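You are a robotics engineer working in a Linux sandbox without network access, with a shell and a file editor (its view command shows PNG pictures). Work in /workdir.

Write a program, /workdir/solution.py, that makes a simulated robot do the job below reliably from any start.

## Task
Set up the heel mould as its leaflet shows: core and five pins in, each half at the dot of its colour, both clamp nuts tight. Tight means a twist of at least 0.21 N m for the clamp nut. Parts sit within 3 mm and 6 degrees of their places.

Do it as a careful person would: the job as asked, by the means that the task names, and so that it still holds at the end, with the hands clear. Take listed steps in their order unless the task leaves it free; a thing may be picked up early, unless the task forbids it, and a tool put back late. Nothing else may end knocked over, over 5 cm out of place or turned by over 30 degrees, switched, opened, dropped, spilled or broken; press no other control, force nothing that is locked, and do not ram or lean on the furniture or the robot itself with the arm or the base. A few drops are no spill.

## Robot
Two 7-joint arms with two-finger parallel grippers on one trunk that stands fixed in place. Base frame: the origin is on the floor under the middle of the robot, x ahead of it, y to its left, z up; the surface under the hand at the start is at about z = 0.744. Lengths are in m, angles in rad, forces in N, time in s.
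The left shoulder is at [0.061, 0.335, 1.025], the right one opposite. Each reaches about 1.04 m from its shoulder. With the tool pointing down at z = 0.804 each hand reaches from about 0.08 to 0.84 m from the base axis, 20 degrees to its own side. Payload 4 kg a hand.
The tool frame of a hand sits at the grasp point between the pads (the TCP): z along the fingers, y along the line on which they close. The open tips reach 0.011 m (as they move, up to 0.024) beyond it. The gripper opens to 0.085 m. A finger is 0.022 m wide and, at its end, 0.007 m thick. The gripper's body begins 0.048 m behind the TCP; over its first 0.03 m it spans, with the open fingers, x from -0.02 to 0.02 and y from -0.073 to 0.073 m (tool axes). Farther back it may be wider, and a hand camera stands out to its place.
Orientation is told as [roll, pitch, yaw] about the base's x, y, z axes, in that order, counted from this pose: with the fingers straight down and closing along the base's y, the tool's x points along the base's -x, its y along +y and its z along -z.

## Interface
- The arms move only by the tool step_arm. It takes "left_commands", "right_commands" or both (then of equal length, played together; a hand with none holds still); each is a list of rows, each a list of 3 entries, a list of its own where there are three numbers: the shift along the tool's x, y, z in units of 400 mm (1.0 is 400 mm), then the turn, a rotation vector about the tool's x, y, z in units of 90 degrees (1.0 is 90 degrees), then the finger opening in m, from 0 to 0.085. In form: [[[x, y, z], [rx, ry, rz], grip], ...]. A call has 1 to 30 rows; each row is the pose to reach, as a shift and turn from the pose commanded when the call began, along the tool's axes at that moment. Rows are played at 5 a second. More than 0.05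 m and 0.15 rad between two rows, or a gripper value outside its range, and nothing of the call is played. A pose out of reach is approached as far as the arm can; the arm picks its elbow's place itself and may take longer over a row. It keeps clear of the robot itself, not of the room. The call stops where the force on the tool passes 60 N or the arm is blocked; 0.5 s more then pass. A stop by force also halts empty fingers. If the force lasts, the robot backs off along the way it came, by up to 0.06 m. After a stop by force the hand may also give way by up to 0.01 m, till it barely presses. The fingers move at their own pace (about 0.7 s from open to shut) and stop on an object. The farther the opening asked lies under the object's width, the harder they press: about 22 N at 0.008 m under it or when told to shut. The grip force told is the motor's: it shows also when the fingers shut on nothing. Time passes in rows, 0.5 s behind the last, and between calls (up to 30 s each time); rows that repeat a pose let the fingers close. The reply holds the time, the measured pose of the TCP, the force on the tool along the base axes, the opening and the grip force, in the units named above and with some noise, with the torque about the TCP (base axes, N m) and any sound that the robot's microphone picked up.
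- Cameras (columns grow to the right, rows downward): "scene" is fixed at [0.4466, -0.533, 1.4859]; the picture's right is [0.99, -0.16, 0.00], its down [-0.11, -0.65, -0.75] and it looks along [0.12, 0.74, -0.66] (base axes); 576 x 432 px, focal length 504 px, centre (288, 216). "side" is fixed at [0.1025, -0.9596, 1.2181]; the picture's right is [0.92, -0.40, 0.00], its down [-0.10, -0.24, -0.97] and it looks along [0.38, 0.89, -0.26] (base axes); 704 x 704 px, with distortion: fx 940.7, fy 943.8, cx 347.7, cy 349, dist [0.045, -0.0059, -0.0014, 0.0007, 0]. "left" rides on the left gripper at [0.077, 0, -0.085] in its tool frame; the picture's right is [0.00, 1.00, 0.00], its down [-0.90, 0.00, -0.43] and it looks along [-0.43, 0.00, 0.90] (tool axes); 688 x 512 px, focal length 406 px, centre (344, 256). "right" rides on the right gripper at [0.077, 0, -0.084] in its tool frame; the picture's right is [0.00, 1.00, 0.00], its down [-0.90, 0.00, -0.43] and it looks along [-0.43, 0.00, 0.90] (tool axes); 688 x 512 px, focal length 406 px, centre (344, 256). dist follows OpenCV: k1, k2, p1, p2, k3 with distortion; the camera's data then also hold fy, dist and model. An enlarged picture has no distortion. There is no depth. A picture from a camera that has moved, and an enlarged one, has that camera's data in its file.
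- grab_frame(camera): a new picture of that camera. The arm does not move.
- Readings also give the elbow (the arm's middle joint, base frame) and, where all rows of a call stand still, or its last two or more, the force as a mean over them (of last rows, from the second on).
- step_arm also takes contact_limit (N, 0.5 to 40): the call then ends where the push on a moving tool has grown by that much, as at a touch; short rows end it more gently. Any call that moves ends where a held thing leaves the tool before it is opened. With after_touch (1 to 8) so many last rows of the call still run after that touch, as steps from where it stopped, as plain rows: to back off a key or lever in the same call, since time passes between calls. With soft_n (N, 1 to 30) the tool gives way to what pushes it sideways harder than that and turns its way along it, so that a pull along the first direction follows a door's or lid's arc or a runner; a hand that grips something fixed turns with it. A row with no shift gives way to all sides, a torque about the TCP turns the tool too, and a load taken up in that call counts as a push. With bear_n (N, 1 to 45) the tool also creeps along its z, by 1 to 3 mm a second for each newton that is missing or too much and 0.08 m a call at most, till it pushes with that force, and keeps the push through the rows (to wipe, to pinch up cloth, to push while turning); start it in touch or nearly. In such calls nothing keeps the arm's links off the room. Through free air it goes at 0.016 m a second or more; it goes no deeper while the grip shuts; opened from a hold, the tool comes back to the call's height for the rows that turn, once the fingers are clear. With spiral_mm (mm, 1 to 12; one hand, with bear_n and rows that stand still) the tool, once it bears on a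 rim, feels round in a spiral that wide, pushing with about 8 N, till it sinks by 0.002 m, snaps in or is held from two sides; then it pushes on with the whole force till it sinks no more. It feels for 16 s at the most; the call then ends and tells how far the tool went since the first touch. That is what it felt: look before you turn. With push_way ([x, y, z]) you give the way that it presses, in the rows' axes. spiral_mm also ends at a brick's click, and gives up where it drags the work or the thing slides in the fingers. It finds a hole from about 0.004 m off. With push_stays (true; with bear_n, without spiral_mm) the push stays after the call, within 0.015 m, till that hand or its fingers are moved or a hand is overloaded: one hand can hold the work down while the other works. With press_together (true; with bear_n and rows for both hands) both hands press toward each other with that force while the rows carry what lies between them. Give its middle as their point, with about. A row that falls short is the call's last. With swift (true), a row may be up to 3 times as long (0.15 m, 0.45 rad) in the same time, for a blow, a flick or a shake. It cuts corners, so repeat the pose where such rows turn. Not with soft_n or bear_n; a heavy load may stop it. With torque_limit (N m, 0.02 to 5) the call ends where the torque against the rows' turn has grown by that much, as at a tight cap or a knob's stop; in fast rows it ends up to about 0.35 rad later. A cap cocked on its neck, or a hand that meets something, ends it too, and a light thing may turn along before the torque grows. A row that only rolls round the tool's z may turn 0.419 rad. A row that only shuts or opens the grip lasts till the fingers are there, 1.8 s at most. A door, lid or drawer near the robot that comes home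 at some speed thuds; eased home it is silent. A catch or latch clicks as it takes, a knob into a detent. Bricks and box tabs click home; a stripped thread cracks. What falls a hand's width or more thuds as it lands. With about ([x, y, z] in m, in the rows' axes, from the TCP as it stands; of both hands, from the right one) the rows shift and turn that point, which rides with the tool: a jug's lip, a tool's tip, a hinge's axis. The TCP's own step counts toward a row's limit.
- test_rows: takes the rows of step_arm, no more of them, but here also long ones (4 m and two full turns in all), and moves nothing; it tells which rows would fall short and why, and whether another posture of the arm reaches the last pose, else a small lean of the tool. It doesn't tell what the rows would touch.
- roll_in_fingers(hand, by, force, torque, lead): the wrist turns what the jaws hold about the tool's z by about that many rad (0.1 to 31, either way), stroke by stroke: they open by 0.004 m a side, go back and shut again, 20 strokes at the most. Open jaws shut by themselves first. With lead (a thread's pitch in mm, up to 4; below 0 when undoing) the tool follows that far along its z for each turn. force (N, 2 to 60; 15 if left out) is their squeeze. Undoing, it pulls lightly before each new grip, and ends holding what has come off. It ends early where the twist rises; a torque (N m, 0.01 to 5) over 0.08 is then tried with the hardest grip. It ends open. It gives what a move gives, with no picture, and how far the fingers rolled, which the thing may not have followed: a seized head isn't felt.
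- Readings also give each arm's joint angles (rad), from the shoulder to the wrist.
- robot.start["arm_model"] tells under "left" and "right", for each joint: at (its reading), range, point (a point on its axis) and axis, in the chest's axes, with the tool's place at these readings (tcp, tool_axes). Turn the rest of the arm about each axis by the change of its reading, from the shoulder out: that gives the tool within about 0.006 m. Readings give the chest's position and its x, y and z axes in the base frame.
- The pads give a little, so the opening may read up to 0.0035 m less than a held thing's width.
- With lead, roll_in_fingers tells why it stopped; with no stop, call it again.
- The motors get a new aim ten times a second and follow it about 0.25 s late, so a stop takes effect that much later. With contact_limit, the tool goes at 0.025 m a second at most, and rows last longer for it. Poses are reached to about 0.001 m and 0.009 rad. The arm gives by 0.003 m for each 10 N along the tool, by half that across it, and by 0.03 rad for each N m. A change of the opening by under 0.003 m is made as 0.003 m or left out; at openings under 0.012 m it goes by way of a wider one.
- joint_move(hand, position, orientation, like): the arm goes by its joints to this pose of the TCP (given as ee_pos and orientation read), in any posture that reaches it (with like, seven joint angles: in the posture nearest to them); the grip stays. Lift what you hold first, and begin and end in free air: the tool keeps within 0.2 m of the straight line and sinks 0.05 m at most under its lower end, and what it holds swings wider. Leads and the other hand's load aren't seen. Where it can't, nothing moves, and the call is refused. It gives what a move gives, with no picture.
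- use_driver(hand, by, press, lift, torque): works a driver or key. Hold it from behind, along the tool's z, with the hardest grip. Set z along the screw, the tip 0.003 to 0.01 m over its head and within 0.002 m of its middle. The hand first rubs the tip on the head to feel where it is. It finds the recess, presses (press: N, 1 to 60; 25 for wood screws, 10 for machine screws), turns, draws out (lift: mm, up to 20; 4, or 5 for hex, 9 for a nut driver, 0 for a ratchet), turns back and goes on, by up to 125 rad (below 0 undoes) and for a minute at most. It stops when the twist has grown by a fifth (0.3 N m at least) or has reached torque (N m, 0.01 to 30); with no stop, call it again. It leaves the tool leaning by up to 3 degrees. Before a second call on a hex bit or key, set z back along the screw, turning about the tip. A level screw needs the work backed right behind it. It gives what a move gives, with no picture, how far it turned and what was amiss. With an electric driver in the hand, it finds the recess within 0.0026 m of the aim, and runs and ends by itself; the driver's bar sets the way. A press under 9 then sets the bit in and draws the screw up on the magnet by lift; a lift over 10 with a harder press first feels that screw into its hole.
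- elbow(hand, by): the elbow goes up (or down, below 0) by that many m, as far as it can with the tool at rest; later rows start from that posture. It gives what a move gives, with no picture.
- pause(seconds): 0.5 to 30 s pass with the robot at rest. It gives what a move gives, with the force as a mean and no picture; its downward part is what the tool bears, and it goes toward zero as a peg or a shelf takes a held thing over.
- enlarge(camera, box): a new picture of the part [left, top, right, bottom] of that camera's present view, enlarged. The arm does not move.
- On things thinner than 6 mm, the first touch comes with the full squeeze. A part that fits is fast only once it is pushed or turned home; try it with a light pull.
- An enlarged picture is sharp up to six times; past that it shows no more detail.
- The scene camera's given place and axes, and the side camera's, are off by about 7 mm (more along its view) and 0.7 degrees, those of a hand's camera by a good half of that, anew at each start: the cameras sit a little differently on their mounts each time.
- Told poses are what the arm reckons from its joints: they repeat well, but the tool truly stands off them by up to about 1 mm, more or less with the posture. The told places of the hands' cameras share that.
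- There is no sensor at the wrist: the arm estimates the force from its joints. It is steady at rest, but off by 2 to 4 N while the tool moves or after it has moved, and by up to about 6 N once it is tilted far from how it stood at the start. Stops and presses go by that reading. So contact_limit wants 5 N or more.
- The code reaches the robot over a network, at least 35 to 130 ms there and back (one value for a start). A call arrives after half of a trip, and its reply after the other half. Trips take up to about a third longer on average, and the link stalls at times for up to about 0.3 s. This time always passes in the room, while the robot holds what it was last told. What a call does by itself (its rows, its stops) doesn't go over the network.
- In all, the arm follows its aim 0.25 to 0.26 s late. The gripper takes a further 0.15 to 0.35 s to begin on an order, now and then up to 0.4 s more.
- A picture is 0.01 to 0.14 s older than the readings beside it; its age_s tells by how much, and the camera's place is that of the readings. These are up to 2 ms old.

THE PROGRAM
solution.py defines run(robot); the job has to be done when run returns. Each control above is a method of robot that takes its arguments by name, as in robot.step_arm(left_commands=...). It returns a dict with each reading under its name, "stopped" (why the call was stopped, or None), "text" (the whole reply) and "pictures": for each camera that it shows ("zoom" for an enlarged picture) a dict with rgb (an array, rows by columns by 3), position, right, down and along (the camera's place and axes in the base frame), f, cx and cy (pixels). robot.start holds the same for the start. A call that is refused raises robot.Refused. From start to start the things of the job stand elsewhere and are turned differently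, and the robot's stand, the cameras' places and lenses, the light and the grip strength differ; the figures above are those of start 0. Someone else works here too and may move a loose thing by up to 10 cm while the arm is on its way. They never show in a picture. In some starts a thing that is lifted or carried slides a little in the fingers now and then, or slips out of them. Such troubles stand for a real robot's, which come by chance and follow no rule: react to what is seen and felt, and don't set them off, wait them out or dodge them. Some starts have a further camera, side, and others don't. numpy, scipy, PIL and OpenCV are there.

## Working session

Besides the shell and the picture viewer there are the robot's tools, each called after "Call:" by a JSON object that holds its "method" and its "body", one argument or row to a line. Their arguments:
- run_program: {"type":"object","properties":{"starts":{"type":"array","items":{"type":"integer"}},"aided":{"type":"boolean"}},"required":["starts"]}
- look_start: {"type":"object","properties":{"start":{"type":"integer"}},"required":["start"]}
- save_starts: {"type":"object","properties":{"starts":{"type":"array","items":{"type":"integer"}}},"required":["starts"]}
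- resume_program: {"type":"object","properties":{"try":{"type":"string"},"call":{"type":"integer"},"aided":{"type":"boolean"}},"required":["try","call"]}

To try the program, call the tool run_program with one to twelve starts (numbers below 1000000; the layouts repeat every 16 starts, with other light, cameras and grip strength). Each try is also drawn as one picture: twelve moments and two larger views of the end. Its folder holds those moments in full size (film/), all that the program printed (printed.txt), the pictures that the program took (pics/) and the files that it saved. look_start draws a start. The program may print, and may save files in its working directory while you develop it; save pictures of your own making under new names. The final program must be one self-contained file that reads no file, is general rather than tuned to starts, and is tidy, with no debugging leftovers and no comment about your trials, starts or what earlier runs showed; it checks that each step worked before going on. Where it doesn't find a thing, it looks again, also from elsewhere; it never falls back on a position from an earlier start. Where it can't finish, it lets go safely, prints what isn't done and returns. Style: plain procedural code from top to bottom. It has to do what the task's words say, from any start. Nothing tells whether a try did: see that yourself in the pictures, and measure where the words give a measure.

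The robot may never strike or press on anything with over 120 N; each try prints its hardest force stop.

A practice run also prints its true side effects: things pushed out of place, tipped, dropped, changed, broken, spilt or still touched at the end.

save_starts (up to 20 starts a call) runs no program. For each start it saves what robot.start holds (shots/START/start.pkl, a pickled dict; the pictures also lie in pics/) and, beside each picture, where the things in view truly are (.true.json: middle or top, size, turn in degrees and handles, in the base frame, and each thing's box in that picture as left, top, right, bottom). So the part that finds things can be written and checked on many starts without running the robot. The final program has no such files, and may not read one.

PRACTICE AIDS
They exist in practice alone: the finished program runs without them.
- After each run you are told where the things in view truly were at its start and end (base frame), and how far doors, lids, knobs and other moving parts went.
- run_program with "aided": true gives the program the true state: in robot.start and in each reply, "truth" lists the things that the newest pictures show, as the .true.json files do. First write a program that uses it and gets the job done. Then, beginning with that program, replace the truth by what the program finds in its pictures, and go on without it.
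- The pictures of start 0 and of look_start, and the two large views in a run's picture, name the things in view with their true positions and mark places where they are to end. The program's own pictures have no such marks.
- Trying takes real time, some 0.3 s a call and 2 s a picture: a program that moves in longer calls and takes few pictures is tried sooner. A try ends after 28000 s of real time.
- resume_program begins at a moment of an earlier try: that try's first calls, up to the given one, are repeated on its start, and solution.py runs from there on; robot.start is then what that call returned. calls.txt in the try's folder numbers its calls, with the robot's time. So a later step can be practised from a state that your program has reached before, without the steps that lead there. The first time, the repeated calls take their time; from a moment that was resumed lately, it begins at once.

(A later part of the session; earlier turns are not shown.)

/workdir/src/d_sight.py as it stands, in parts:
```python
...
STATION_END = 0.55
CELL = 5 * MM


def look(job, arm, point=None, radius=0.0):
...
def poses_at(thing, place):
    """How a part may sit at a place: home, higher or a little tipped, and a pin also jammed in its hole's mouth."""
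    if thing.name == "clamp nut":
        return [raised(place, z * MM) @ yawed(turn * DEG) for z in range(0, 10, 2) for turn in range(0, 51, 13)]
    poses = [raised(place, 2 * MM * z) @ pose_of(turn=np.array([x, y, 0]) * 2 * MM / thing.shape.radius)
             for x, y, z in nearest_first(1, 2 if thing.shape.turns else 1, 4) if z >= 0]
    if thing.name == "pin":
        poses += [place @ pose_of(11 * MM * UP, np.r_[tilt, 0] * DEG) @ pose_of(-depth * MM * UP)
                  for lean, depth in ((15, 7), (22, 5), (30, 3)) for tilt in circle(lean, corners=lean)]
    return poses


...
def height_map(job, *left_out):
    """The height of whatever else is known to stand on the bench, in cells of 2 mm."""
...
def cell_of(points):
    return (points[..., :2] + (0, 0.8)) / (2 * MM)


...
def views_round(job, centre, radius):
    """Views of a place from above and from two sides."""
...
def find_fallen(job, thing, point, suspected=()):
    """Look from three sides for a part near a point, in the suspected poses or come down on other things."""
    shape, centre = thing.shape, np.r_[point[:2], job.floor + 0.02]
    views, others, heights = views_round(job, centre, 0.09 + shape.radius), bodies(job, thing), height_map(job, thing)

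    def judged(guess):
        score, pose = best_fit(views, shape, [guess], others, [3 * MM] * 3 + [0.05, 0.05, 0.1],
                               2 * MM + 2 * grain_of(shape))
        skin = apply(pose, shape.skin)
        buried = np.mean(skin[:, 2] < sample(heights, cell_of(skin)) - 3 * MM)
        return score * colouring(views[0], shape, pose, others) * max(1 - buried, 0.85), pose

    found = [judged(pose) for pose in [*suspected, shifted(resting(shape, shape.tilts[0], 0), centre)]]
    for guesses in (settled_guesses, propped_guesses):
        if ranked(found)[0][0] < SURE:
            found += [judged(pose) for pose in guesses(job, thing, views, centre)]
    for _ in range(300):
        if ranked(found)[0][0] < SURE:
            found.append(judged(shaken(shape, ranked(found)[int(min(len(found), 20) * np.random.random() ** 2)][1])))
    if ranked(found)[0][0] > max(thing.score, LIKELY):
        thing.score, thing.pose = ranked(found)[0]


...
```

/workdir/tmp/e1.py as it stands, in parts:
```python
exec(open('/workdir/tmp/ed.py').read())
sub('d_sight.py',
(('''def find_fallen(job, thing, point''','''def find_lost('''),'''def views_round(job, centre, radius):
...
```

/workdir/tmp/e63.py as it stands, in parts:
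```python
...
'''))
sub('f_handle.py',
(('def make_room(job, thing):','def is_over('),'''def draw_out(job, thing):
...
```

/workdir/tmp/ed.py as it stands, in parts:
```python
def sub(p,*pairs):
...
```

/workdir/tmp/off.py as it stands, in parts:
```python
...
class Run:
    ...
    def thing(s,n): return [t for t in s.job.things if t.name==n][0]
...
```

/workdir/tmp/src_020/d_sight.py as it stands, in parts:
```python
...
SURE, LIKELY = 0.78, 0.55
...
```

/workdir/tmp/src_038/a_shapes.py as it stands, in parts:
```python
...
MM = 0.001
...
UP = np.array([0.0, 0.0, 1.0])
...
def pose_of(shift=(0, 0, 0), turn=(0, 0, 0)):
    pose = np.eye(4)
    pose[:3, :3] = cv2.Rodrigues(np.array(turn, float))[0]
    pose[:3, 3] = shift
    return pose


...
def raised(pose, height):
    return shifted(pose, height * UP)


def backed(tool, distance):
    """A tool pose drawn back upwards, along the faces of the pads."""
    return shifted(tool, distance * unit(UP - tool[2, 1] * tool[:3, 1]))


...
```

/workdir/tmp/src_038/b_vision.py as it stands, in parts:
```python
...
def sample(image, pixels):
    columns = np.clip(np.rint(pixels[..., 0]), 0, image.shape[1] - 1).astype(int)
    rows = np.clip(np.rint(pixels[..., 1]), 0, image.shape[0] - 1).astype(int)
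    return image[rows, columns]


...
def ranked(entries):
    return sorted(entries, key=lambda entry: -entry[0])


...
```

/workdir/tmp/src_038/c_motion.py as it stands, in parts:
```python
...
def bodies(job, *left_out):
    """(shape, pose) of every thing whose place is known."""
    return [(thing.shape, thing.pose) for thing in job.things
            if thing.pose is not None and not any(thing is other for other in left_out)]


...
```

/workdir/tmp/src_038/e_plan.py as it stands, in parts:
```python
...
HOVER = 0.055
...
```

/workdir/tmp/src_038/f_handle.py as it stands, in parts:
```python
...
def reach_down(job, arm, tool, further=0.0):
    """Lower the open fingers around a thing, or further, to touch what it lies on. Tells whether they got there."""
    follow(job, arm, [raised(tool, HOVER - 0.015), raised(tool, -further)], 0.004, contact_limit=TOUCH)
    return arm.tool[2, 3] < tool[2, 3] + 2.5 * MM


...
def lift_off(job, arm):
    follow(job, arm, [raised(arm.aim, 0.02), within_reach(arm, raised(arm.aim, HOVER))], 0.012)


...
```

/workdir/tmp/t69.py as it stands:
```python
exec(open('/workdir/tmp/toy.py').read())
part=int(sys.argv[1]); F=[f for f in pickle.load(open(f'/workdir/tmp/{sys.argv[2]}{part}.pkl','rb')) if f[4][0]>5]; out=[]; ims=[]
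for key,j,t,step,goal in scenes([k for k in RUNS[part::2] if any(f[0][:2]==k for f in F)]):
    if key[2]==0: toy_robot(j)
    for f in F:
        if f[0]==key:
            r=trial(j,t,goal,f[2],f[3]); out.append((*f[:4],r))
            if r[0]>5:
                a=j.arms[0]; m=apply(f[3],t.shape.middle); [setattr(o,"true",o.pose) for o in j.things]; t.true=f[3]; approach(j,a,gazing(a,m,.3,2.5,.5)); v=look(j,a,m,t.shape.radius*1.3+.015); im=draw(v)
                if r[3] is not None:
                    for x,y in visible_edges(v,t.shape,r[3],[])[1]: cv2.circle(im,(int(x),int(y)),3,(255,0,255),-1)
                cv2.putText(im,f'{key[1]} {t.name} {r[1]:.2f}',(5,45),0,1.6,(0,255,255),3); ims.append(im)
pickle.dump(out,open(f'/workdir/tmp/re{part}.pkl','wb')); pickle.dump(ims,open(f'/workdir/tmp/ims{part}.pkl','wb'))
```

```bash
cd /workdir && cat tmp/re.sh && cat tmp/t67.py && cat tmp/t68.py && ls tmp | head -150
```

```text
cd /workdir; export OMP_NUM_THREADS=1 OPENBLAS_NUM_THREADS=1
python3 tmp/t69.py 0 $1 & python3 tmp/t69.py 1 $1; wait; python3 tmp/t68.py re
python3 -c "
exec(open('/workdir/tmp/off.py').read())
mont(sum((pickle.load(open(f'/workdir/tmp/ims{p}.pkl','rb')) for p in (0,1)),[]),5,.38)"
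exec(open('/workdir/tmp/toy.py').read())
part=int(sys.argv[1]); rng=np.random.default_rng(part+int(sys.argv[2])); out=[]
for key,j,t,step,goal in scenes(RUNS[part::2]):
    if key[2]==0: toy_robot(j)
    if t.name=='pin': continue
    m=model(j,t); home=t.pose
    for i in range(2 if t.name=='clamp nut' else 4):
        true=drop(m,j,t,goal,rng,home); out.append((key,t.name,drop.at,true,trial(j,t,goal,drop.at,true)))
    pickle.dump(out,open(f'/workdir/tmp/seeks{part}.pkl','wb'))
exec(open('/workdir/tmp/off.py').read())
F=sum((pickle.load(open(f'/workdir/tmp/{(sys.argv+["seeks"])[1]}{p}.pkl','rb')) for p in (0,1)),[]); J={}
for n in SHAPES:
    R=[f for f in F if f[1]==n]
    if not R: continue
    print(n,len(R),'bad',sum(f[4][0]>5 for f in R),'cpu',round(np.mean([f[4][2] for f in R])))
    for f in R:
        if f[4][0]>5:
            k=f[0][:2]; j=J.get(k) or Run(*k).job; J[k]=j; b=inverse(j.base.pose)@f[3]
            print('  ',[f is g for g in F].index(True),f[0][1],np.round(apply(b,SHAPES[n].middle)*1e3+(0,0,22)).astype(int).tolist(),np.round(f[3][2,:3],2).tolist(),f'miss {f[4][0]:.0f} score {f[4][1]:.2f}')
a.png
b.png
bases.pkl
cal0.npy
cal0l.npy
cal0r.npy
cal1r.npy
calls.py
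cores.pkl
ds.sh
e.py
e1.py
e2.py
e3.py
e4.py
e5.py
e60.py
e61.py
e62.py
e63.py
ed.py
el.py
f_job_old.py
falls0.pkl
falls1.pkl
fp.py
geo.py
hooks_with_twist.py
ims0.pkl
ims1.pkl
laid.py
lg.sh
lib0.py
m1.py
m2.py
m3.py
m4.py
m5.py
ml.py
ml_15_1.pkl
ml_15_3.pkl
ml_15_5.pkl
ml_15_8.pkl
ml_15_9.pkl
ml_16_0.pkl
ml_16_11.pkl
ml_16_14.pkl
ml_16_2.pkl
ml_16_6.pkl
ml_16_7.pkl
ml_17_10.pkl
ml_17_12.pkl
ml_17_13.pkl
ml_17_15.pkl
ml_17_16.pkl
ml_17_8.pkl
mlall.py
mlset.py
mlv.py
mont.py
new.py
o0.txt
o1
o1.txt
o2.txt
off.py
ov_left0.png
ov_left1.png
ov_right0.png
ov_right1.png
ov_scene0.png
ov_scene1.png
ov_side0.png
ov_side1.png
overview.py
phys.py
q.py
rb0.pkl
rb1.pkl
re.sh
re0.pkl
re1.pkl
reg.py
seeks0.pkl
seeks1.pkl
sh.py
src_020
src_028
src_030
src_033
src_034
src_038
sum.py
sv.py
t1.py
t2.py
t3.py
t30.py
t31.py
t32.py
t33.py
t34.py
t4.py
t40.py
t41.py
t42.py
t43.py
t5.py
t50.py
t51.py
t52.py
t53.py
t54.py
t55.py
t56.py
t57.py
t6.py
t60.py
t61.py
t62.py
t63.py
t64.py
t65.py
t66.py
t67.py
t68.py
t69.py
t7.py
t8.py
toy.py
x.py
```

View /workdir/tmp/a.png

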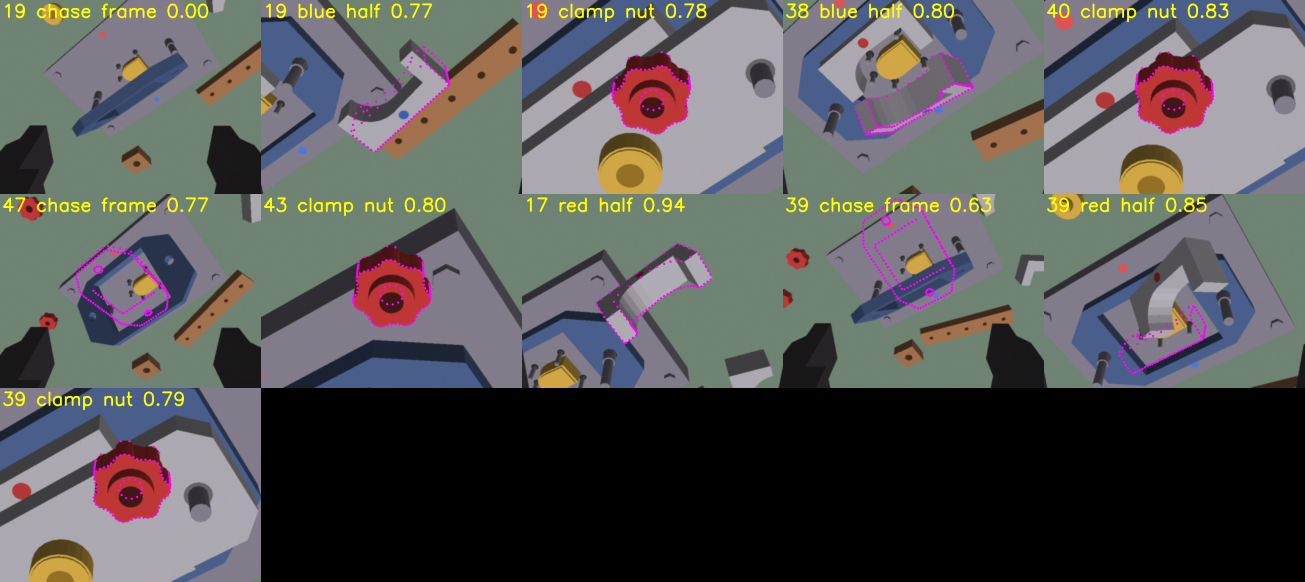

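```bash
cd /workdir && cat tmp/ed.py && cat tmp/t69.py && cat > tmp/e.py <<'EOF'
exec(open('/workdir/tmp/ed.py').read())
sub('d_sight.py',("* max(1 - buried, 0.85), pose","* (1 - buried), pose"),
("""    if ranked(found)[0][0] > max(thing.score, LIKELY):
        thing.score, thing.pose = ranked(found)[0]
""","""    if thing.name == "clamp nut":
        found.append(judged(ranked(found)[0][1] @ KNOB_FLIP))
    if ranked(found)[0][0] > max(thing.score, LIKELY):
        thing.score, thing.pose = ranked(found)[0]
"""),
("CELL = 5 * MM\n","CELL = 5 * MM\nKNOB_FLIP = pose_of(24 * MM * UP, (np.pi, 0, 0))\n"))
sub('f_handle.py',("[raised(tool, HOVER - 0.015), raised(tool, -further)]","[backed(tool, HOVER - 0.015), backed(tool, -further)]"),
("[raised(arm.aim, 0.02), within_reach","[backed(arm.aim, 0.02), within_reach"))
EOF
python3 tmp/e.py && python3 build.py && timeout 570 bash tmp/re.sh rb
```

```text
def sub(p,*pairs):
    p='/workdir/src/'+p if '/' not in p else p
    s=open(p).read()
    for a,b in pairs:
        if isinstance(a,tuple):
            i=s.index(a[0]); j=s.index(a[1],i+1) if a[1] else len(s); s=s[:i]+b+s[j:]
        else:
            assert a in s,(p,a); s=s.replace(a,b)
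    open(p,'w').write(s)
exec(open('/workdir/tmp/toy.py').read())
part=int(sys.argv[1]); F=[f for f in pickle.load(open(f'/workdir/tmp/{sys.argv[2]}{part}.pkl','rb')) if f[4][0]>5]; out=[]; ims=[]
for key,j,t,step,goal in scenes([k for k in RUNS[part::2] if any(f[0][:2]==k for f in F)]):
    if key[2]==0: toy_robot(j)
    for f in F:
        if f[0]==key:
            r=trial(j,t,goal,f[2],f[3]); out.append((*f[:4],r))
            if r[0]>5:
                a=j.arms[0]; m=apply(f[3],t.shape.middle); [setattr(o,"true",o.pose) for o in j.things]; t.true=f[3]; approach(j,a,gazing(a,m,.3,2.5,.5)); v=look(j,a,m,t.shape.radius*1.3+.015); im=draw(v)
                if r[3] is not None:
                    for x,y in visible_edges(v,t.shape,r[3],[])[1]: cv2.circle(im,(int(x),int(y)),3,(255,0,255),-1)
                cv2.putText(im,f'{key[1]} {t.name} {r[1]:.2f}',(5,45),0,1.6,(0,255,255),3); ims.append(im)
pickle.dump(out,open(f'/workdir/tmp/re{part}.pkl','wb')); pickle.dump(ims,open(f'/workdir/tmp/ims{part}.pkl','wb'))
2197 lines
chase frame 4 bad 2 cpu 29
   0 19 [14, 15, 70] [-0.0, -0.86, 0.51] miss 99 score 0.00
   13 39 [13, 17, 68] [0.0, 0.83, 0.56] miss 99 score 0.00
red half 2 bad 2 cpu 84
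   11 17 [-130, -36, 34] [0.36, 0.93, -0.0] miss 8 score 0.94
   14 39 [-38, -37, 58] [-0.31, 0.77, 0.55] miss 99 score 0.00
blue half 3 bad 3 cpu 67
   1 19 [0, 22, 43] [0.0, 0.3, 0.96] miss 8 score 0.78
   2 19 [-103, 66, 35] [0.0, 0.0, 1.0] miss 8 score 0.80
   5 38 [-1, 26, 53] [-0.14, -0.75, 0.65] miss 25 score 0.69
top plate 1 bad 0 cpu 40
clamp nut 4 bad 4 cpu 13
   4 19 [-28, -21, 71] [0.0, -0.0, -1.0] miss 6 score 0.79
   6 40 [-32, -27, 71] [0.0, 0.0, -1.0] miss 6 score 0.83
   10 43 [-73, -71, 31] [0.0, -0.0, -1.0] miss 6 score 0.80
   15 39 [-47, -22, 71] [0.0, 0.0, -1.0] miss 6 score 0.79
sprue bush 1 bad 0 cpu 18
core 1 bad 0 cpu 29
```

```bash
cd /workdir && cat > tmp/e.py <<'EOF'
exec(open('/workdir/tmp/ed.py').read())
sub('d_sight.py',("* (1 - buried), pose","* (1 - buried) ** 3, pose"),
("""    views, others, heights = views_round(job, centre, 0.09 + shape.radius), bodies(job, thing), height_map(job, thing)

    def judged""","""    views, others = views_round(job, centre, 0.09 + shape.radius), bodies(job, thing)
    heights = cv2.erode(height_map(job, thing), None)

    def judged"""))
EOF
python3 tmp/e.py && python3 build.py && timeout 570 bash tmp/re.sh rb
```

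```text
2198 lines
chase frame 4 bad 2 cpu 34
   0 19 [14, 15, 70] [-0.0, -0.86, 0.51] miss 99 score 0.00
   13 39 [13, 17, 68] [0.0, 0.83, 0.56] miss 99 score 0.00
red half 2 bad 1 cpu 43
   11 17 [-130, -36, 34] [0.36, 0.93, -0.0] miss 8 score 0.94
blue half 3 bad 3 cpu 62
   1 19 [0, 22, 43] [0.0, 0.3, 0.96] miss 8 score 0.78
   2 19 [-103, 66, 35] [0.0, 0.0, 1.0] miss 8 score 0.79
   5 38 [-1, 26, 53] [-0.14, -0.75, 0.65] miss 8 score 0.79
top plate 1 bad 0 cpu 45
clamp nut 4 bad 0 cpu 33
sprue bush 1 bad 0 cpu 37
core 1 bad 1 cpu 53
   8 43 [-5, 2, 29] [0.0, -0.48, 0.88] miss 99 score 0.00
```

```bash
cd /workdir && cat > tmp/e.py <<'EOF'
exec(open('/workdir/tmp/ed.py').read())
sub('d_sight.py',("""    heights = cv2.erode(height_map(job, thing), None)
""","""    hole_depth = 0.012 if thing.name in ("core", "sprue bush") else 0.0
    ground = cv2.erode(height_map(job, thing), None) - hole_depth - 3 * MM
"""),("sample(heights, cell_of(skin)) - 3 * MM)","sample(ground, cell_of(skin)))"))
EOF
python3 tmp/e.py && python3 build.py && timeout 570 bash tmp/re.sh rb
```

```text
2199 lines
chase frame 4 bad 2 cpu 34
   0 19 [14, 15, 70] [-0.0, -0.86, 0.51] miss 99 score 0.00
   13 39 [13, 17, 68] [0.0, 0.83, 0.56] miss 99 score 0.00
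red half 2 bad 2 cpu 80
   11 17 [-130, -36, 34] [0.36, 0.93, -0.0] miss 8 score 0.93
   14 39 [-38, -37, 58] [-0.31, 0.77, 0.55] miss 99 score 0.00
blue half 3 bad 3 cpu 72
   1 19 [0, 22, 43] [0.0, 0.3, 0.96] miss 8 score 0.78
   2 19 [-103, 66, 35] [0.0, 0.0, 1.0] miss 8 score 0.79
   5 38 [-1, 26, 53] [-0.14, -0.75, 0.65] miss 25 score 0.68
top plate 1 bad 0 cpu 45
clamp nut 4 bad 0 cpu 36
sprue bush 1 bad 0 cpu 16
core 1 bad 0 cpu 20
```

Call:
{"method": "run_program", "body": {
  "starts": [48,49,50,51,52,54],
  "aided": true
}}

```text
start 48: the program ran to its end; ended at 1183 s after 538 calls; force stops 0; side effects: none; picture: runs/039_start48/film.png
truly, at the start (base frame, m): pocket core middle [0.493, 0.177, 0.744], turned 151.0 degrees; core pin middle [0.775, 0.202, 0.751], turned -87.0 degrees; core pin middle [0.776, 0.171, 0.751], turned -87.0 degrees; core pin middle [0.778, 0.139, 0.751], turned -87.0 degrees; core pin middle [0.78, 0.107, 0.751], turned -87.0 degrees; core pin middle [0.781, 0.075, 0.751], turned -87.0 degrees; chase frame middle [0.683, -0.115, 0.738], turned -4.0 degrees; red dot mould half middle [0.517, 0.416, 0.744], turned -39.0 degrees; blue dot mould half middle [0.615, 0.282, 0.744], turned -158.0 degrees; top plate middle [0.744, 0.474, 0.738], turned 57.0 degrees; sprue bush middle [0.725, 0.198, 0.742], turned 99.0 degrees; clamp nut middle [0.462, 0.098, 0.74], turned 144.0 degrees; clamp nut middle [0.474, 0.019, 0.74], turned 29.0 degrees; red block heel middle [0.612, -0.324, 0.754], turned -73.0 degrees; red block heel middle [0.697, -0.316, 0.754], turned -105.0 degrees; gold trim plate middle [0.756, -0.241, 0.735], turned -70.0 degrees
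truly, at the end (base frame, m): pocket core middle [0.637, 0.104, 0.754], turned -85.0 degrees; core pin middle [0.622, 0.087, 0.756], turned -100.0 degrees; core pin middle [0.655, 0.09, 0.756], turned -55.0 degrees; core pin middle [0.639, 0.078, 0.756], turned -136.0 degrees; core pin middle [0.618, 0.119, 0.756], turned 34.0 degrees; core pin middle [0.653, 0.122, 0.756], turned 35.0 degrees; chase frame middle [0.638, 0.1, 0.76], turned -85.0 degrees; red dot mould half middle [0.618, 0.098, 0.766], turned -85.0 degrees; blue dot mould half middle [0.658, 0.101, 0.766], turned -85.0 degrees; top plate middle [0.638, 0.1, 0.786], turned 94.0 degrees; sprue bush middle [0.638, 0.1, 0.792], turned 19.0 degrees; clamp nut middle [0.632, 0.165, 0.802], turned -119.0 degrees; clamp nut middle [0.643, 0.035, 0.802], turned 0.0 degrees; red block heel middle [0.612, -0.324, 0.754], turned -73.0 degrees; red block heel middle [0.697, -0.316, 0.754], turned -105.0 degrees; gold trim plate middle [0.756, -0.241, 0.735], turned -70.0 degrees

start 49: the program ran to its end; ended at 545 s after 374 calls; force stops 0; side effects: none; picture: runs/039_start49/film.png
truly, at the start (base frame, m): pocket core middle [0.554, 0.128, 0.762], turned -16.0 degrees; core pin middle [0.728, -0.024, 0.769], turned -91.0 degrees; core pin middle [0.727, -0.056, 0.769], turned -91.0 degrees; core pin middle [0.727, -0.088, 0.769], turned -91.0 degrees; core pin middle [0.726, -0.12, 0.769], turned -91.0 degrees; core pin middle [0.726, -0.152, 0.769], turned -91.0 degrees; chase frame middle [0.574, -0.284, 0.755], turned -6.0 degrees; red dot mould half middle [0.627, 0.129, 0.762], turned -85.0 degrees; blue dot mould half middle [0.744, 0.035, 0.762], turned 162.0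 degrees; top plate middle [0.367, 0.052, 0.756], turned -76.0 degrees; sprue bush middle [0.546, -0.399, 0.761], turned 176.0 degrees; clamp nut middle [0.47, -0.154, 0.758], turned -82.0 degrees; clamp nut middle [0.414, -0.247, 0.758], turned 84.0 degrees; red block heel middle [0.492, -0.516, 0.771], turned -84.0 degrees; red block heel middle [0.577, -0.525, 0.771], turned -116.0 degrees; gold trim plate middle [0.649, -0.462, 0.753], turned -81.0 degrees
truly, at the end (base frame, m): pocket core middle [0.597, -0.101, 0.772], turned -96.0 degrees; core pin middle [0.58, -0.114, 0.774], turned -141.0 degrees; core pin middle [0.611, -0.118, 0.774], turned -96.0 degrees; core pin middle [0.594, -0.126, 0.774], turned -81.0 degrees; core pin middle [0.581, -0.083, 0.774], turned -84.0 degrees; core pin middle [0.616, -0.086, 0.774], turned -81.0 degrees; chase frame middle [0.597, -0.105, 0.777], turned -96.0 degrees; red dot mould half middle [0.576, -0.103, 0.784], turned -96.0 degrees; blue dot mould half middle [0.325, -0.145, 0.762], turned -1.0 degrees; top plate middle [0.367, 0.052, 0.756], turned -76.0 degrees; sprue bush middle [0.546, -0.399, 0.761], turned 176.0 degrees; clamp nut middle [0.47, -0.154, 0.758], turned -82.0 degrees; clamp nut middle [0.414, -0.247, 0.758], turned 84.0 degrees; red block heel middle [0.492, -0.516, 0.771], turned -84.0 degrees; core pin rack middle [0.726, -0.088, 0.757], turned -91.0 degrees; red block heel middle [0.577, -0.525, 0.771], turned -116.0 degrees

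start 50: the program ran to its end; ended at 549 s after 367 calls; force stops 0; side effects: none; picture: runs/039_start50/film.png
truly, at the start (base frame, m): pocket core middle [0.471, 0.045, 0.758], turned 63.0 degrees; core pin middle [0.759, -0.068, 0.765], turned -87.0 degrees; core pin middle [0.761, -0.1, 0.765], turned -87.0 degrees; core pin middle [0.762, -0.132, 0.765], turned -87.0 degrees; core pin middle [0.764, -0.164, 0.765], turned -87.0 degrees; core pin middle [0.766, -0.196, 0.765], turned -87.0 degrees; chase frame middle [0.646, -0.361, 0.752], turned 81.0 degrees; red dot mould half middle [0.581, 0.036, 0.758], turned 174.0 degrees; blue dot mould half middle [0.781, 0.058, 0.758], turned -168.0 degrees; top plate middle [0.632, 0.241, 0.752], turned -118.0 degrees; sprue bush middle [0.546, -0.15, 0.756], turned 25.0 degrees; clamp nut middle [0.453, -0.262, 0.754], turned 9.0 degrees; clamp nut middle [0.513, -0.408, 0.754], turned -111.0 degrees; red block heel middle [0.534, -0.55, 0.768], turned -84.0 degrees; red block heel middle [0.619, -0.559, 0.768], turned -116.0 degrees; gold trim plate middle [0.691, -0.496, 0.749], turned -81.0 degrees
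truly, at the end (base frame, m): pocket core middle [0.637, -0.134, 0.768], turned -96.0 degrees; core pin middle [0.619, -0.148, 0.77], turned -95.0 degrees; core pin middle [0.652, -0.151, 0.77], turned -96.0 degrees; core pin middle [0.634, -0.16, 0.77], turned 144.0 degrees; core pin middle [0.621, -0.116, 0.77], turned 159.0 degrees; core pin middle [0.656, -0.12, 0.77], turned 161.0 degrees; chase frame middle [0.637, -0.138, 0.774], turned 85.0 degrees; red dot mould half middle [0.616, -0.136, 0.78], turned -95.0 degrees; blue dot mould half middle [0.401, -0.136, 0.758], turned -1.0 degrees; top plate middle [0.632, 0.241, 0.752], turned -118.0 degrees; sprue bush middle [0.546, -0.15, 0.756], turned 25.0 degrees; clamp nut middle [0.453, -0.262, 0.754], turned 9.0 degrees; clamp nut middle [0.513, -0.408, 0.754], turned -111.0 degrees; red block heel middle [0.534, -0.55, 0.768], turned -84.0 degrees; core pin rack middle [0.763, -0.132, 0.753], turned -87.0 degrees; bush stand middle [0.78, -0.263, 0.755], turned -96.0 degrees

start 51: the program ran to its end; ended at 448 s after 329 calls; force stops 0; side effects: none; picture: runs/039_start51/film.png
truly, at the start (base frame, m): pocket core middle [0.557, 0.257, 0.748], turned -103.0 degrees; core pin middle [0.758, 0.262, 0.755], turned -83.0 degrees; core pin middle [0.762, 0.23, 0.755], turned -83.0 degrees; core pin middle [0.766, 0.198, 0.755], turned -83.0 degrees; core pin middle [0.77, 0.166, 0.755], turned -83.0 degrees; core pin middle [0.774, 0.135, 0.755], turned -83.0 degrees; chase frame middle [0.767, -0.188, 0.741], turned 2.0 degrees; red dot mould half middle [0.661, 0.237, 0.748], turned -113.0 degrees; blue dot mould half middle [0.759, 0.385, 0.748], turned 179.0 degrees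; top plate middle [0.574, 0.47, 0.742], turned -51.0 degrees; sprue bush middle [0.54, 0.022, 0.748], turned -138.0 degrees; clamp nut middle [0.461, -0.055, 0.744], turned -54.0 degrees; clamp nut middle [0.45, -0.114, 0.744], turned -169.0 degrees; red block heel middle [0.613, -0.362, 0.757], turned -76.0 degrees; core pin rack middle [0.766, 0.198, 0.743], turned -83.0 degrees; red block heel middle [0.698, -0.36, 0.757], turned -108.0 degrees
truly, at the end (base frame, m): pocket core middle [0.662, 0.063, 0.758], turned -88.0 degrees; core pin middle [0.646, 0.047, 0.76], turned 173.0 degrees; core pin middle [0.679, 0.048, 0.76], turned -59.0 degrees; core pin middle [0.663, 0.037, 0.76], turned -102.0 degrees; core pin middle [0.644, 0.079, 0.76], turned 32.0 degrees; core pin middle [0.679, 0.08, 0.76], turned -87.0 degrees; chase frame middle [0.767, -0.188, 0.741], turned 2.0 degrees; red dot mould half middle [0.661, 0.237, 0.748], turned -113.0 degrees; blue dot mould half middle [0.759, 0.385, 0.748], turned 179.0 degrees; top plate middle [0.574, 0.47, 0.742], turned -51.0 degrees; sprue bush middle [0.54, 0.022, 0.748], turned -138.0 degrees; clamp nut middle [0.461, -0.055, 0.744], turned -54.0 degrees; clamp nut middle [0.45, -0.114, 0.744], turned -169.0 degrees; gold trim plate middle [0.762, -0.288, 0.739], turned -73.0 degrees; red block heel middle [0.698, -0.36, 0.757], turned -108.0 degrees; gold trim plate middle [0.784, -0.363, 0.739], turned -98.0 degrees

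start 52: the program ran to its end; ended at 1246 s after 569 calls; force stops 0; side effects: none; picture: runs/039_start52/film.png
truly, at the start (base frame, m): pocket core middle [0.4, 0.11, 0.761], turned -23.0 degrees; core pin middle [0.692, 0.061, 0.768], turned -83.0 degrees; core pin middle [0.696, 0.029, 0.768], turned -83.0 degrees; core pin middle [0.7, -0.003, 0.768], turned -83.0 degrees; core pin middle [0.703, -0.034, 0.768], turned -83.0 degrees; core pin middle [0.707, -0.066, 0.768], turned -83.0 degrees; chase frame middle [0.588, -0.235, 0.754], turned 1.0 degrees; red dot mould half middle [0.494, 0.223, 0.761], turned -66.0 degrees; blue dot mould half middle [0.717, 0.18, 0.761], turned -116.0 degrees; top plate middle [0.568, 0.345, 0.755], turned -3.0 degrees; sprue bush middle [0.422, -0.015, 0.761], turned -46.0 degrees; clamp nut middle [0.37, -0.08, 0.757], turned -90.0 degrees; clamp nut middle [0.381, -0.211, 0.757], turned -91.0 degrees; red block heel middle [0.495, -0.432, 0.77], turned -79.0 degrees; gold trim plate middle [0.646, -0.364, 0.752], turned -76.0 degrees; red block heel middle [0.58, -0.433, 0.77], turned -111.0 degrees
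truly, at the end (base frame, m): pocket core middle [0.562, -0.009, 0.771], turned -91.0 degrees; core pin middle [0.544, -0.024, 0.773], turned 149.0 degrees; core pin middle [0.577, -0.025, 0.773], turned 179.0 degrees; core pin middle [0.561, -0.035, 0.773], turned 164.0 degrees; core pin middle [0.543, 0.007, 0.773], turned -76.0 degrees; core pin middle [0.579, 0.007, 0.773], turned -76.0 degrees; chase frame middle [0.561, -0.013, 0.776], turned -91.0 degrees; red dot mould half middle [0.541, -0.013, 0.783], turned -91.0 degrees; blue dot mould half middle [0.582, -0.014, 0.783], turned -91.0 degrees; top plate middle [0.561, -0.013, 0.803], turned 89.0 degrees; sprue bush middle [0.561, -0.013, 0.809], turned -46.0 degrees; clamp nut middle [0.56, -0.078, 0.819], turned 114.0 degrees; clamp nut middle [0.562, 0.052, 0.819], turned -31.0 degrees; red block heel middle [0.495, -0.432, 0.77], turned -79.0 degrees; red block heel middle [0.58, -0.433, 0.77], turned -111.0 degrees; gold trim plate middle [0.646, -0.364, 0.752], turned -76.0 degrees

start 54: the program ran to its end; ended at 694 s after 488 calls; force stops 0; side effects: none; picture: runs/039_start54/film.png
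truly, at the start (base frame, m): pocket core middle [0.393, 0.123, 0.753], turned 110.0 degrees; core pin middle [0.725, 0.228, 0.759], turned -97.0 degrees; core pin middle [0.721, 0.196, 0.759], turned -97.0 degrees; core pin middle [0.717, 0.164, 0.759], turned -97.0 degrees; core pin middle [0.713, 0.133, 0.759], turned -97.0 degrees; core pin middle [0.709, 0.101, 0.759], turned -97.0 degrees; chase frame middle [0.595, -0.134, 0.746], turned 111.0 degrees; red dot mould half middle [0.384, 0.317, 0.752], turned -175.0 degrees; blue dot mould half middle [0.658, 0.327, 0.752], turned 162.0 degrees; top plate middle [0.54, 0.468, 0.746], turned -44.0 degrees; sprue bush middle [0.764, -0.118, 0.752], turned 23.0 degrees; clamp nut middle [0.336, -0.007, 0.748], turned -41.0 degrees; clamp nut middle [0.367, -0.082, 0.748], turned -94.0 degrees; red block heel middle [0.537, -0.343, 0.762], turned -75.0 degrees; core pin rack middle [0.717, 0.164, 0.747], turned -97.0 degrees; red block heel middle [0.621, -0.339, 0.762], turned -107.0 degrees
truly, at the end (base frame, m): pocket core middle [0.405, 0.08, 0.752], turned 60.0 degrees; core pin middle [0.725, 0.228, 0.759], turned -97.0 degrees; core pin middle [0.721, 0.196, 0.759], turned -97.0 degrees; core pin middle [0.717, 0.164, 0.759], turned -97.0 degrees; core pin middle [0.713, 0.133, 0.759], turned -97.0 degrees; core pin middle [0.709, 0.101, 0.759], turned -97.0 degrees; chase frame middle [0.595, -0.134, 0.746], turned 111.0 degrees; red dot mould half middle [0.384, 0.317, 0.752], turned -175.0 degrees; blue dot mould half middle [0.658, 0.327, 0.752], turned 162.0 degrees; top plate middle [0.54, 0.468, 0.746], turned -44.0 degrees; sprue bush middle [0.764, -0.118, 0.752], turned 23.0 degrees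; clamp nut middle [0.336, -0.007, 0.748], turned -41.0 degrees; clamp nut middle [0.367, -0.082, 0.748], turned -94.0 degrees; red block heel middle [0.537, -0.343, 0.762], turned -75.0 degrees; red block heel middle [0.621, -0.339, 0.762], turned -107.0 degrees; gold trim plate middle [0.683, -0.266, 0.743], turned -72.0 degrees
```

```bash
cd /workdir && for s in 48 49 50 51 52 54; do echo == $s; sort runs/039_start$s/printed.txt | uniq -c | sort -rn | head -8; done; cat tmp/ds.sh; cat src/hooks.py; head -60 runs/039_start54/log.txt | cut -c1-220
```

```text
== 48
== 49
== 50
== 51
== 52
== 54
#!/bin/bash
python3 /workdir/tmp/sum.py $1 | grep -v -E "SEEK|RELAY|DROP" | sed -E 's/ err .*//; s/\.0\b//g' | cut -c1-${2:-120} | grep -v -E "(SOUGHT|TRACED|FALLEN).* 0\.[789][0-9]?( |$)|SOUGHT pin 0.6|inspect .* False 0\.[012]|inspect pin False 0.[789]|hardest press of base, trunk or arm so far: [0-9]+ N( / stops so far: [0-9]+)? \| None|LINES \[\([3-9]"
def _s(r,*a):
    job=DBG.job
    for t in job.things: log(t.name,round(t.score,2),P(t.pose),ERR(t))
    for t in job.things:
        if t.score<0.7 and t.name not in('pin','base plate'): log('WEAK',t.name,round(t.score,2))
    MAP(job); pickle.dump(Record(things=[(t.name,t.pose,t.score) for t in job.things],clutter=job.clutter,room=job.room,floor=job.floor,arms=job.arms),open('job.pkl','wb'))
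wrap('get_bearings',_s)
wrap('calibrate',lambda r,job,arm:log('cal',arm.hand,P(r),P(arm.correction)))
wrap('plan_drag',lambda r,job,t,w:r and log(' DRAG',t.name,r[0].hand,P(r[1]@DOWN),P(r[2][-1]@r[1]@DOWN),'to',P(r[2][-1]@t.pose)))
wrap('plan',lambda m,job,t,s:m and log('PLAN',t.name,m.arm.hand,'final' if m.final else 'RELAY',m.hold.width,P(m.start@m.hold.tool@DOWN),P(m.end@m.hold.tool@DOWN)))
def _b(job,arm,t): DBG.was=t.pose
def _r(r,*a): DBG.rated=r[0]
wrap('rating',_r)
def _f(r,*a): DBG.fit=r
wrap('best_fit',_f)
wrap('confirm',lambda r,job,arm,t:log(' again',t.name,round(DBG.fit[0],2),P(inverse(DBG.was)@t.pose) if r else '()',ERR(t,t.pose if r else DBG.was)),_b)
wrap('pick',lambda r,job,t,m,*a:log(' picked',m.arm.gripped,m.arm.width,DBG.last[m.arm.hand+'_finger_force']))
def _h(job,arm): DBG.hold=arm.hold
def _ml(r,job,arm):
    pads=pose_of((0,0,tip_reach(arm.width)-.005)); d=inverse(pads)@inverse(arm.hold)@DBG.hold@pads
    log(' load',arm.load.name,round(DBG.fit[0],2),P(d),'' if close_to(d,np.eye(4),.0025,.06) else 'SLID',ERR(arm.load,DBG.fit[1]))
wrap('measure_load',_ml,_h)
wrap('steer',lambda r,job,arm,t:log(' steered',P(inverse(t)@held_pose(arm))))
wrap('lower',lambda r,job,arm,t,*a:log(' lowered' if r<.002 else ' STUCK',P(inverse(t[-1])@held_pose(arm)),DBG.last[arm.hand+'_force']))
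wrap('press',lambda r,*a:log(' pressed'))
wrap('inspect',lambda r,job,t,g:log(' inspect',t.name,r and is_over(t,g,.0015),round(DBG.fit[0],2),P(inverse(g)@DBG.fit[1]),ERR(t,DBG.fit[1])))
def print(*a): log('PRINT',*a)
wrap('seek',lambda r,job,t,s:log(' SOUGHT',t.name,round(t.score,2),P(t.pose),ERR(t)),lambda job,t,s:log(' SEEK',t.name,t.last_pose is not None and np.round((t.last_pose[:3,3]-job.floor*UP)*1e3)))
wrap('tighten',lambda r,*a:log(' tight',r))
wrap('find_fallen',lambda r,job,t,p:log(' FALLEN',t.name,round(t.score,2),np.round(p*1e3),t.pose is not None and np.round(middle_of(t)*1e3)))
import os
wrap('visit',lambda r,job,s:log(' visit',[t is s for t in job.stations].index(True)))
wrap('trace_pin',lambda r,job,t,*a:log(' TRACED',round(t.score,2),P(t.pose),ERR(t)))
wrap('stray_lines',lambda r,*a:log(' LINES',[(round(float(s),1),np.round(m*1e3).tolist(),round(float(w[2]),1)) for s,m,w in r[:3]]))
wrap('plan_lift',lambda m,job,t:log(' LIFT',t.name,m and (m.arm.hand,round(m.hold.width*1e3,1),P(m.start@m.hold.tool@DOWN))))
[37 54s] cal left (574.6 79.1 761.8 | 0.0 -0.0 -87.0) (1.2 1.2 0.7 | 0.5 0.1 0.0)
[69 104s] cal right (574.9 79.2 761.8 | 0.0 -0.0 -87.0) (-2.5 -0.1 -1.0 | 0.3 0.4 0.2)
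[77 116s]  visit 0
[88 129s]  visit 1
[95 138s]  visit 2
[110 157s]  visit 3
[119 174s]  visit 4
[125 180s]  visit 5
[130 186s]  visit 6
[139 198s]  visit 7
[139 198s] base plate 0.0 (574.8 79.1 761.8 | 0.0 -0.0 -87.0) 
[139 198s] pin rack 0.97 (717.3 164.3 739.7 | -0.0 -0.0 82.9) 
[139 198s] chase frame 1.0 (595.3 -134.3 739.6 | 0.0 -0.0 111.4) err [ 0.3 -0.3  0.1] tilt 0 yaw 111.0
[139 198s] red half 0.91 (385.7 297.5 739.6 | 0.0 0.0 -175.0) err [0.  0.3 0.6] tilt 0 yaw -175.0
[139 198s] blue half 0.9 (664.2 345.8 739.6 | -0.0 0.0 162.1) err [ 0.1 -0.1  0.6] tilt 0 yaw 162.0
[139 198s] top plate 0.89 (540.2 468.2 739.7 | -0.0 0.0 135.8) err [0.2 0.2 0.7] tilt 0 yaw -44.0
[139 198s] bush stand 0.92 (735.6 -22.5 739.8 | -0.0 0.0 3.0) err [ 0.6 -0.5  0.8] tilt 0 yaw -87.0
[139 198s] clamp nut 0.98 (367.2 -81.7 739.5 | 0.0 -0.0 8.5) err [0.2 0.3 0.5] tilt 0 yaw -94.0
[139 198s] sprue bush 0.87 (764.1 -117.7 739.6 | -0.0 -0.0 0.0) err [0.1 0.3 0.4] tilt 0 yaw 23.0
[139 198s] core 0.98 (392.6 126.7 739.8 | 0.0 0.0 110.3) err [ 1.  -0.1 -0.2] tilt 0 yaw 110.0
[139 198s] pin 0.0 (709.4 100.8 744.7 | -0.0 -0.0 82.9) err [ 0.4 -0.2  0.7] tilt 0 yaw -97.0
[139 198s] clamp nut 0.83 (336.4 -6.6 739.6 | 0.0 0.0 10.3) err [0.4 0.4 0.6] tilt 0 yaw -41.0
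[139 198s] pin 0.0 (713.3 132.5 744.7 | -0.0 -0.0 82.9) err [ 0.3 -0.5  0.7] tilt 0 yaw -97.0
[139 198s] pin 0.0 (717.3 164.3 744.7 | -0.0 -0.0 82.9) err [0.3 0.3 0.7] tilt 0 yaw -97.0
[139 198s] pin 0.0 (721.3 196.0 744.7 | -0.0 -0.0 82.9) err [0.3 0.  0.7] tilt 0 yaw -97.0
[139 198s] pin 0.0 (725.2 227.8 744.7 | -0.0 -0.0 82.9) err [ 0.2 -0.2  0.7] tilt 0 yaw -97.0
[139 198s] PLAN core left final 0.0254 (393.6 123.9 777.4 | 0.0 0.0 110.3) (574.6 82.1 787.4 | 0.0 -0.0 -87.0)
[145 208s]  again core 0.97 (0.2 0.7 0.1 | 0.0 0.0 0.2) err [ 0.2 -0.1 -0.2] tilt 0 yaw 110.0
[148 215s]  picked 0.0257 0.0257 41.0
[151 222s]   < step_arm stopped in row 8 (left hand): the held thing left the tool; the commanded pose is now the measured one | stopped in row 8 (left hand): the held thing left the tool; 
[151 222s] PRINT Setback: the core slipped out of the fingers.
[151 222s]  SEEK core [561.  84.  97.]
[158 227s]  inspect core False 0.15 (-1.3 -0.7 -0.2 | -0.6 1.6 0.2) err [-23.1 -36.  -11.3] tilt 90 yaw 131.0
[169 247s]  visit 5
[174 252s]  visit 4
[180 259s]  visit 6
[190 272s]  visit 7
[203 289s]  visit 1
[208 294s]  visit 0
[215 302s]  visit 2
[231 320s]  visit 3
[236 327s]   < step_arm right hand out of reach, approached as far as the arm can: row 1 (row 1: joint 6 at its end (1 is at the shoulder); short by 0.004 m and 0.122 rad) | None
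[237 329s]   < step_arm right hand out of reach, approached as far as the arm can: row 5 (row 5: joint 6 at its end (1 is at the shoulder); short by 0.002 m and 0.052 rad) | None
[240 334s]  visit 0
[246 340s]  visit 1
[251 344s]  visit 2
[259 353s]   < step_arm right hand out of reach, approached as far as the arm can: row 3 (row 3: joint 6 at its end (1 is at the shoulder); short by 0.001 m and 0.105 rad) | None
[260 354s]   < step_arm right hand out of reach, approached as far as the arm can: row 2 (row 2: joint 6 at its end (1 is at the shoulder); short by 0.002 m and 0.087 rad) | None
[264 359s]  visit 3
[271 371s]  visit 4
[273 373s]  visit 5
[276 377s]  visit 6
[283 388s]  visit 7
[300 417s]  FALLEN core 0.89 [600. 120. 765.] [597. 119. 774.]
[300 417s]  SOUGHT core 0.89 (584.5 113.8 774.5 | 90.1 -3.3 131.0) err [-0.1 -0.7  0.2] tilt 90 yaw 131.0
[300 417s] PLAN core left RELAY 0.026000000000000002 (597.7 118.5 792.8 | 0.1 -3.3 131.0) (405.0 80.0 770.9 | -0.0 -0.0 -150.0)
[304 431s]  again core 0.94 (0.0 0.1 0.1 | -0.0 -0.2 0.0) err [ 0.  -0.6  0.3] tilt 90 yaw 131.0
[307 438s]   < step_arm stopped in row 4 (left hand): the held thing left the tool; the commanded pose is now the measured one | stopped in row 4 (left hand): the held thing left the tool; 
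[307 438s] PRINT Setback: the core slipped out of the fingers.
[307 438s]  SEEK core [585. 114.  66.]
```

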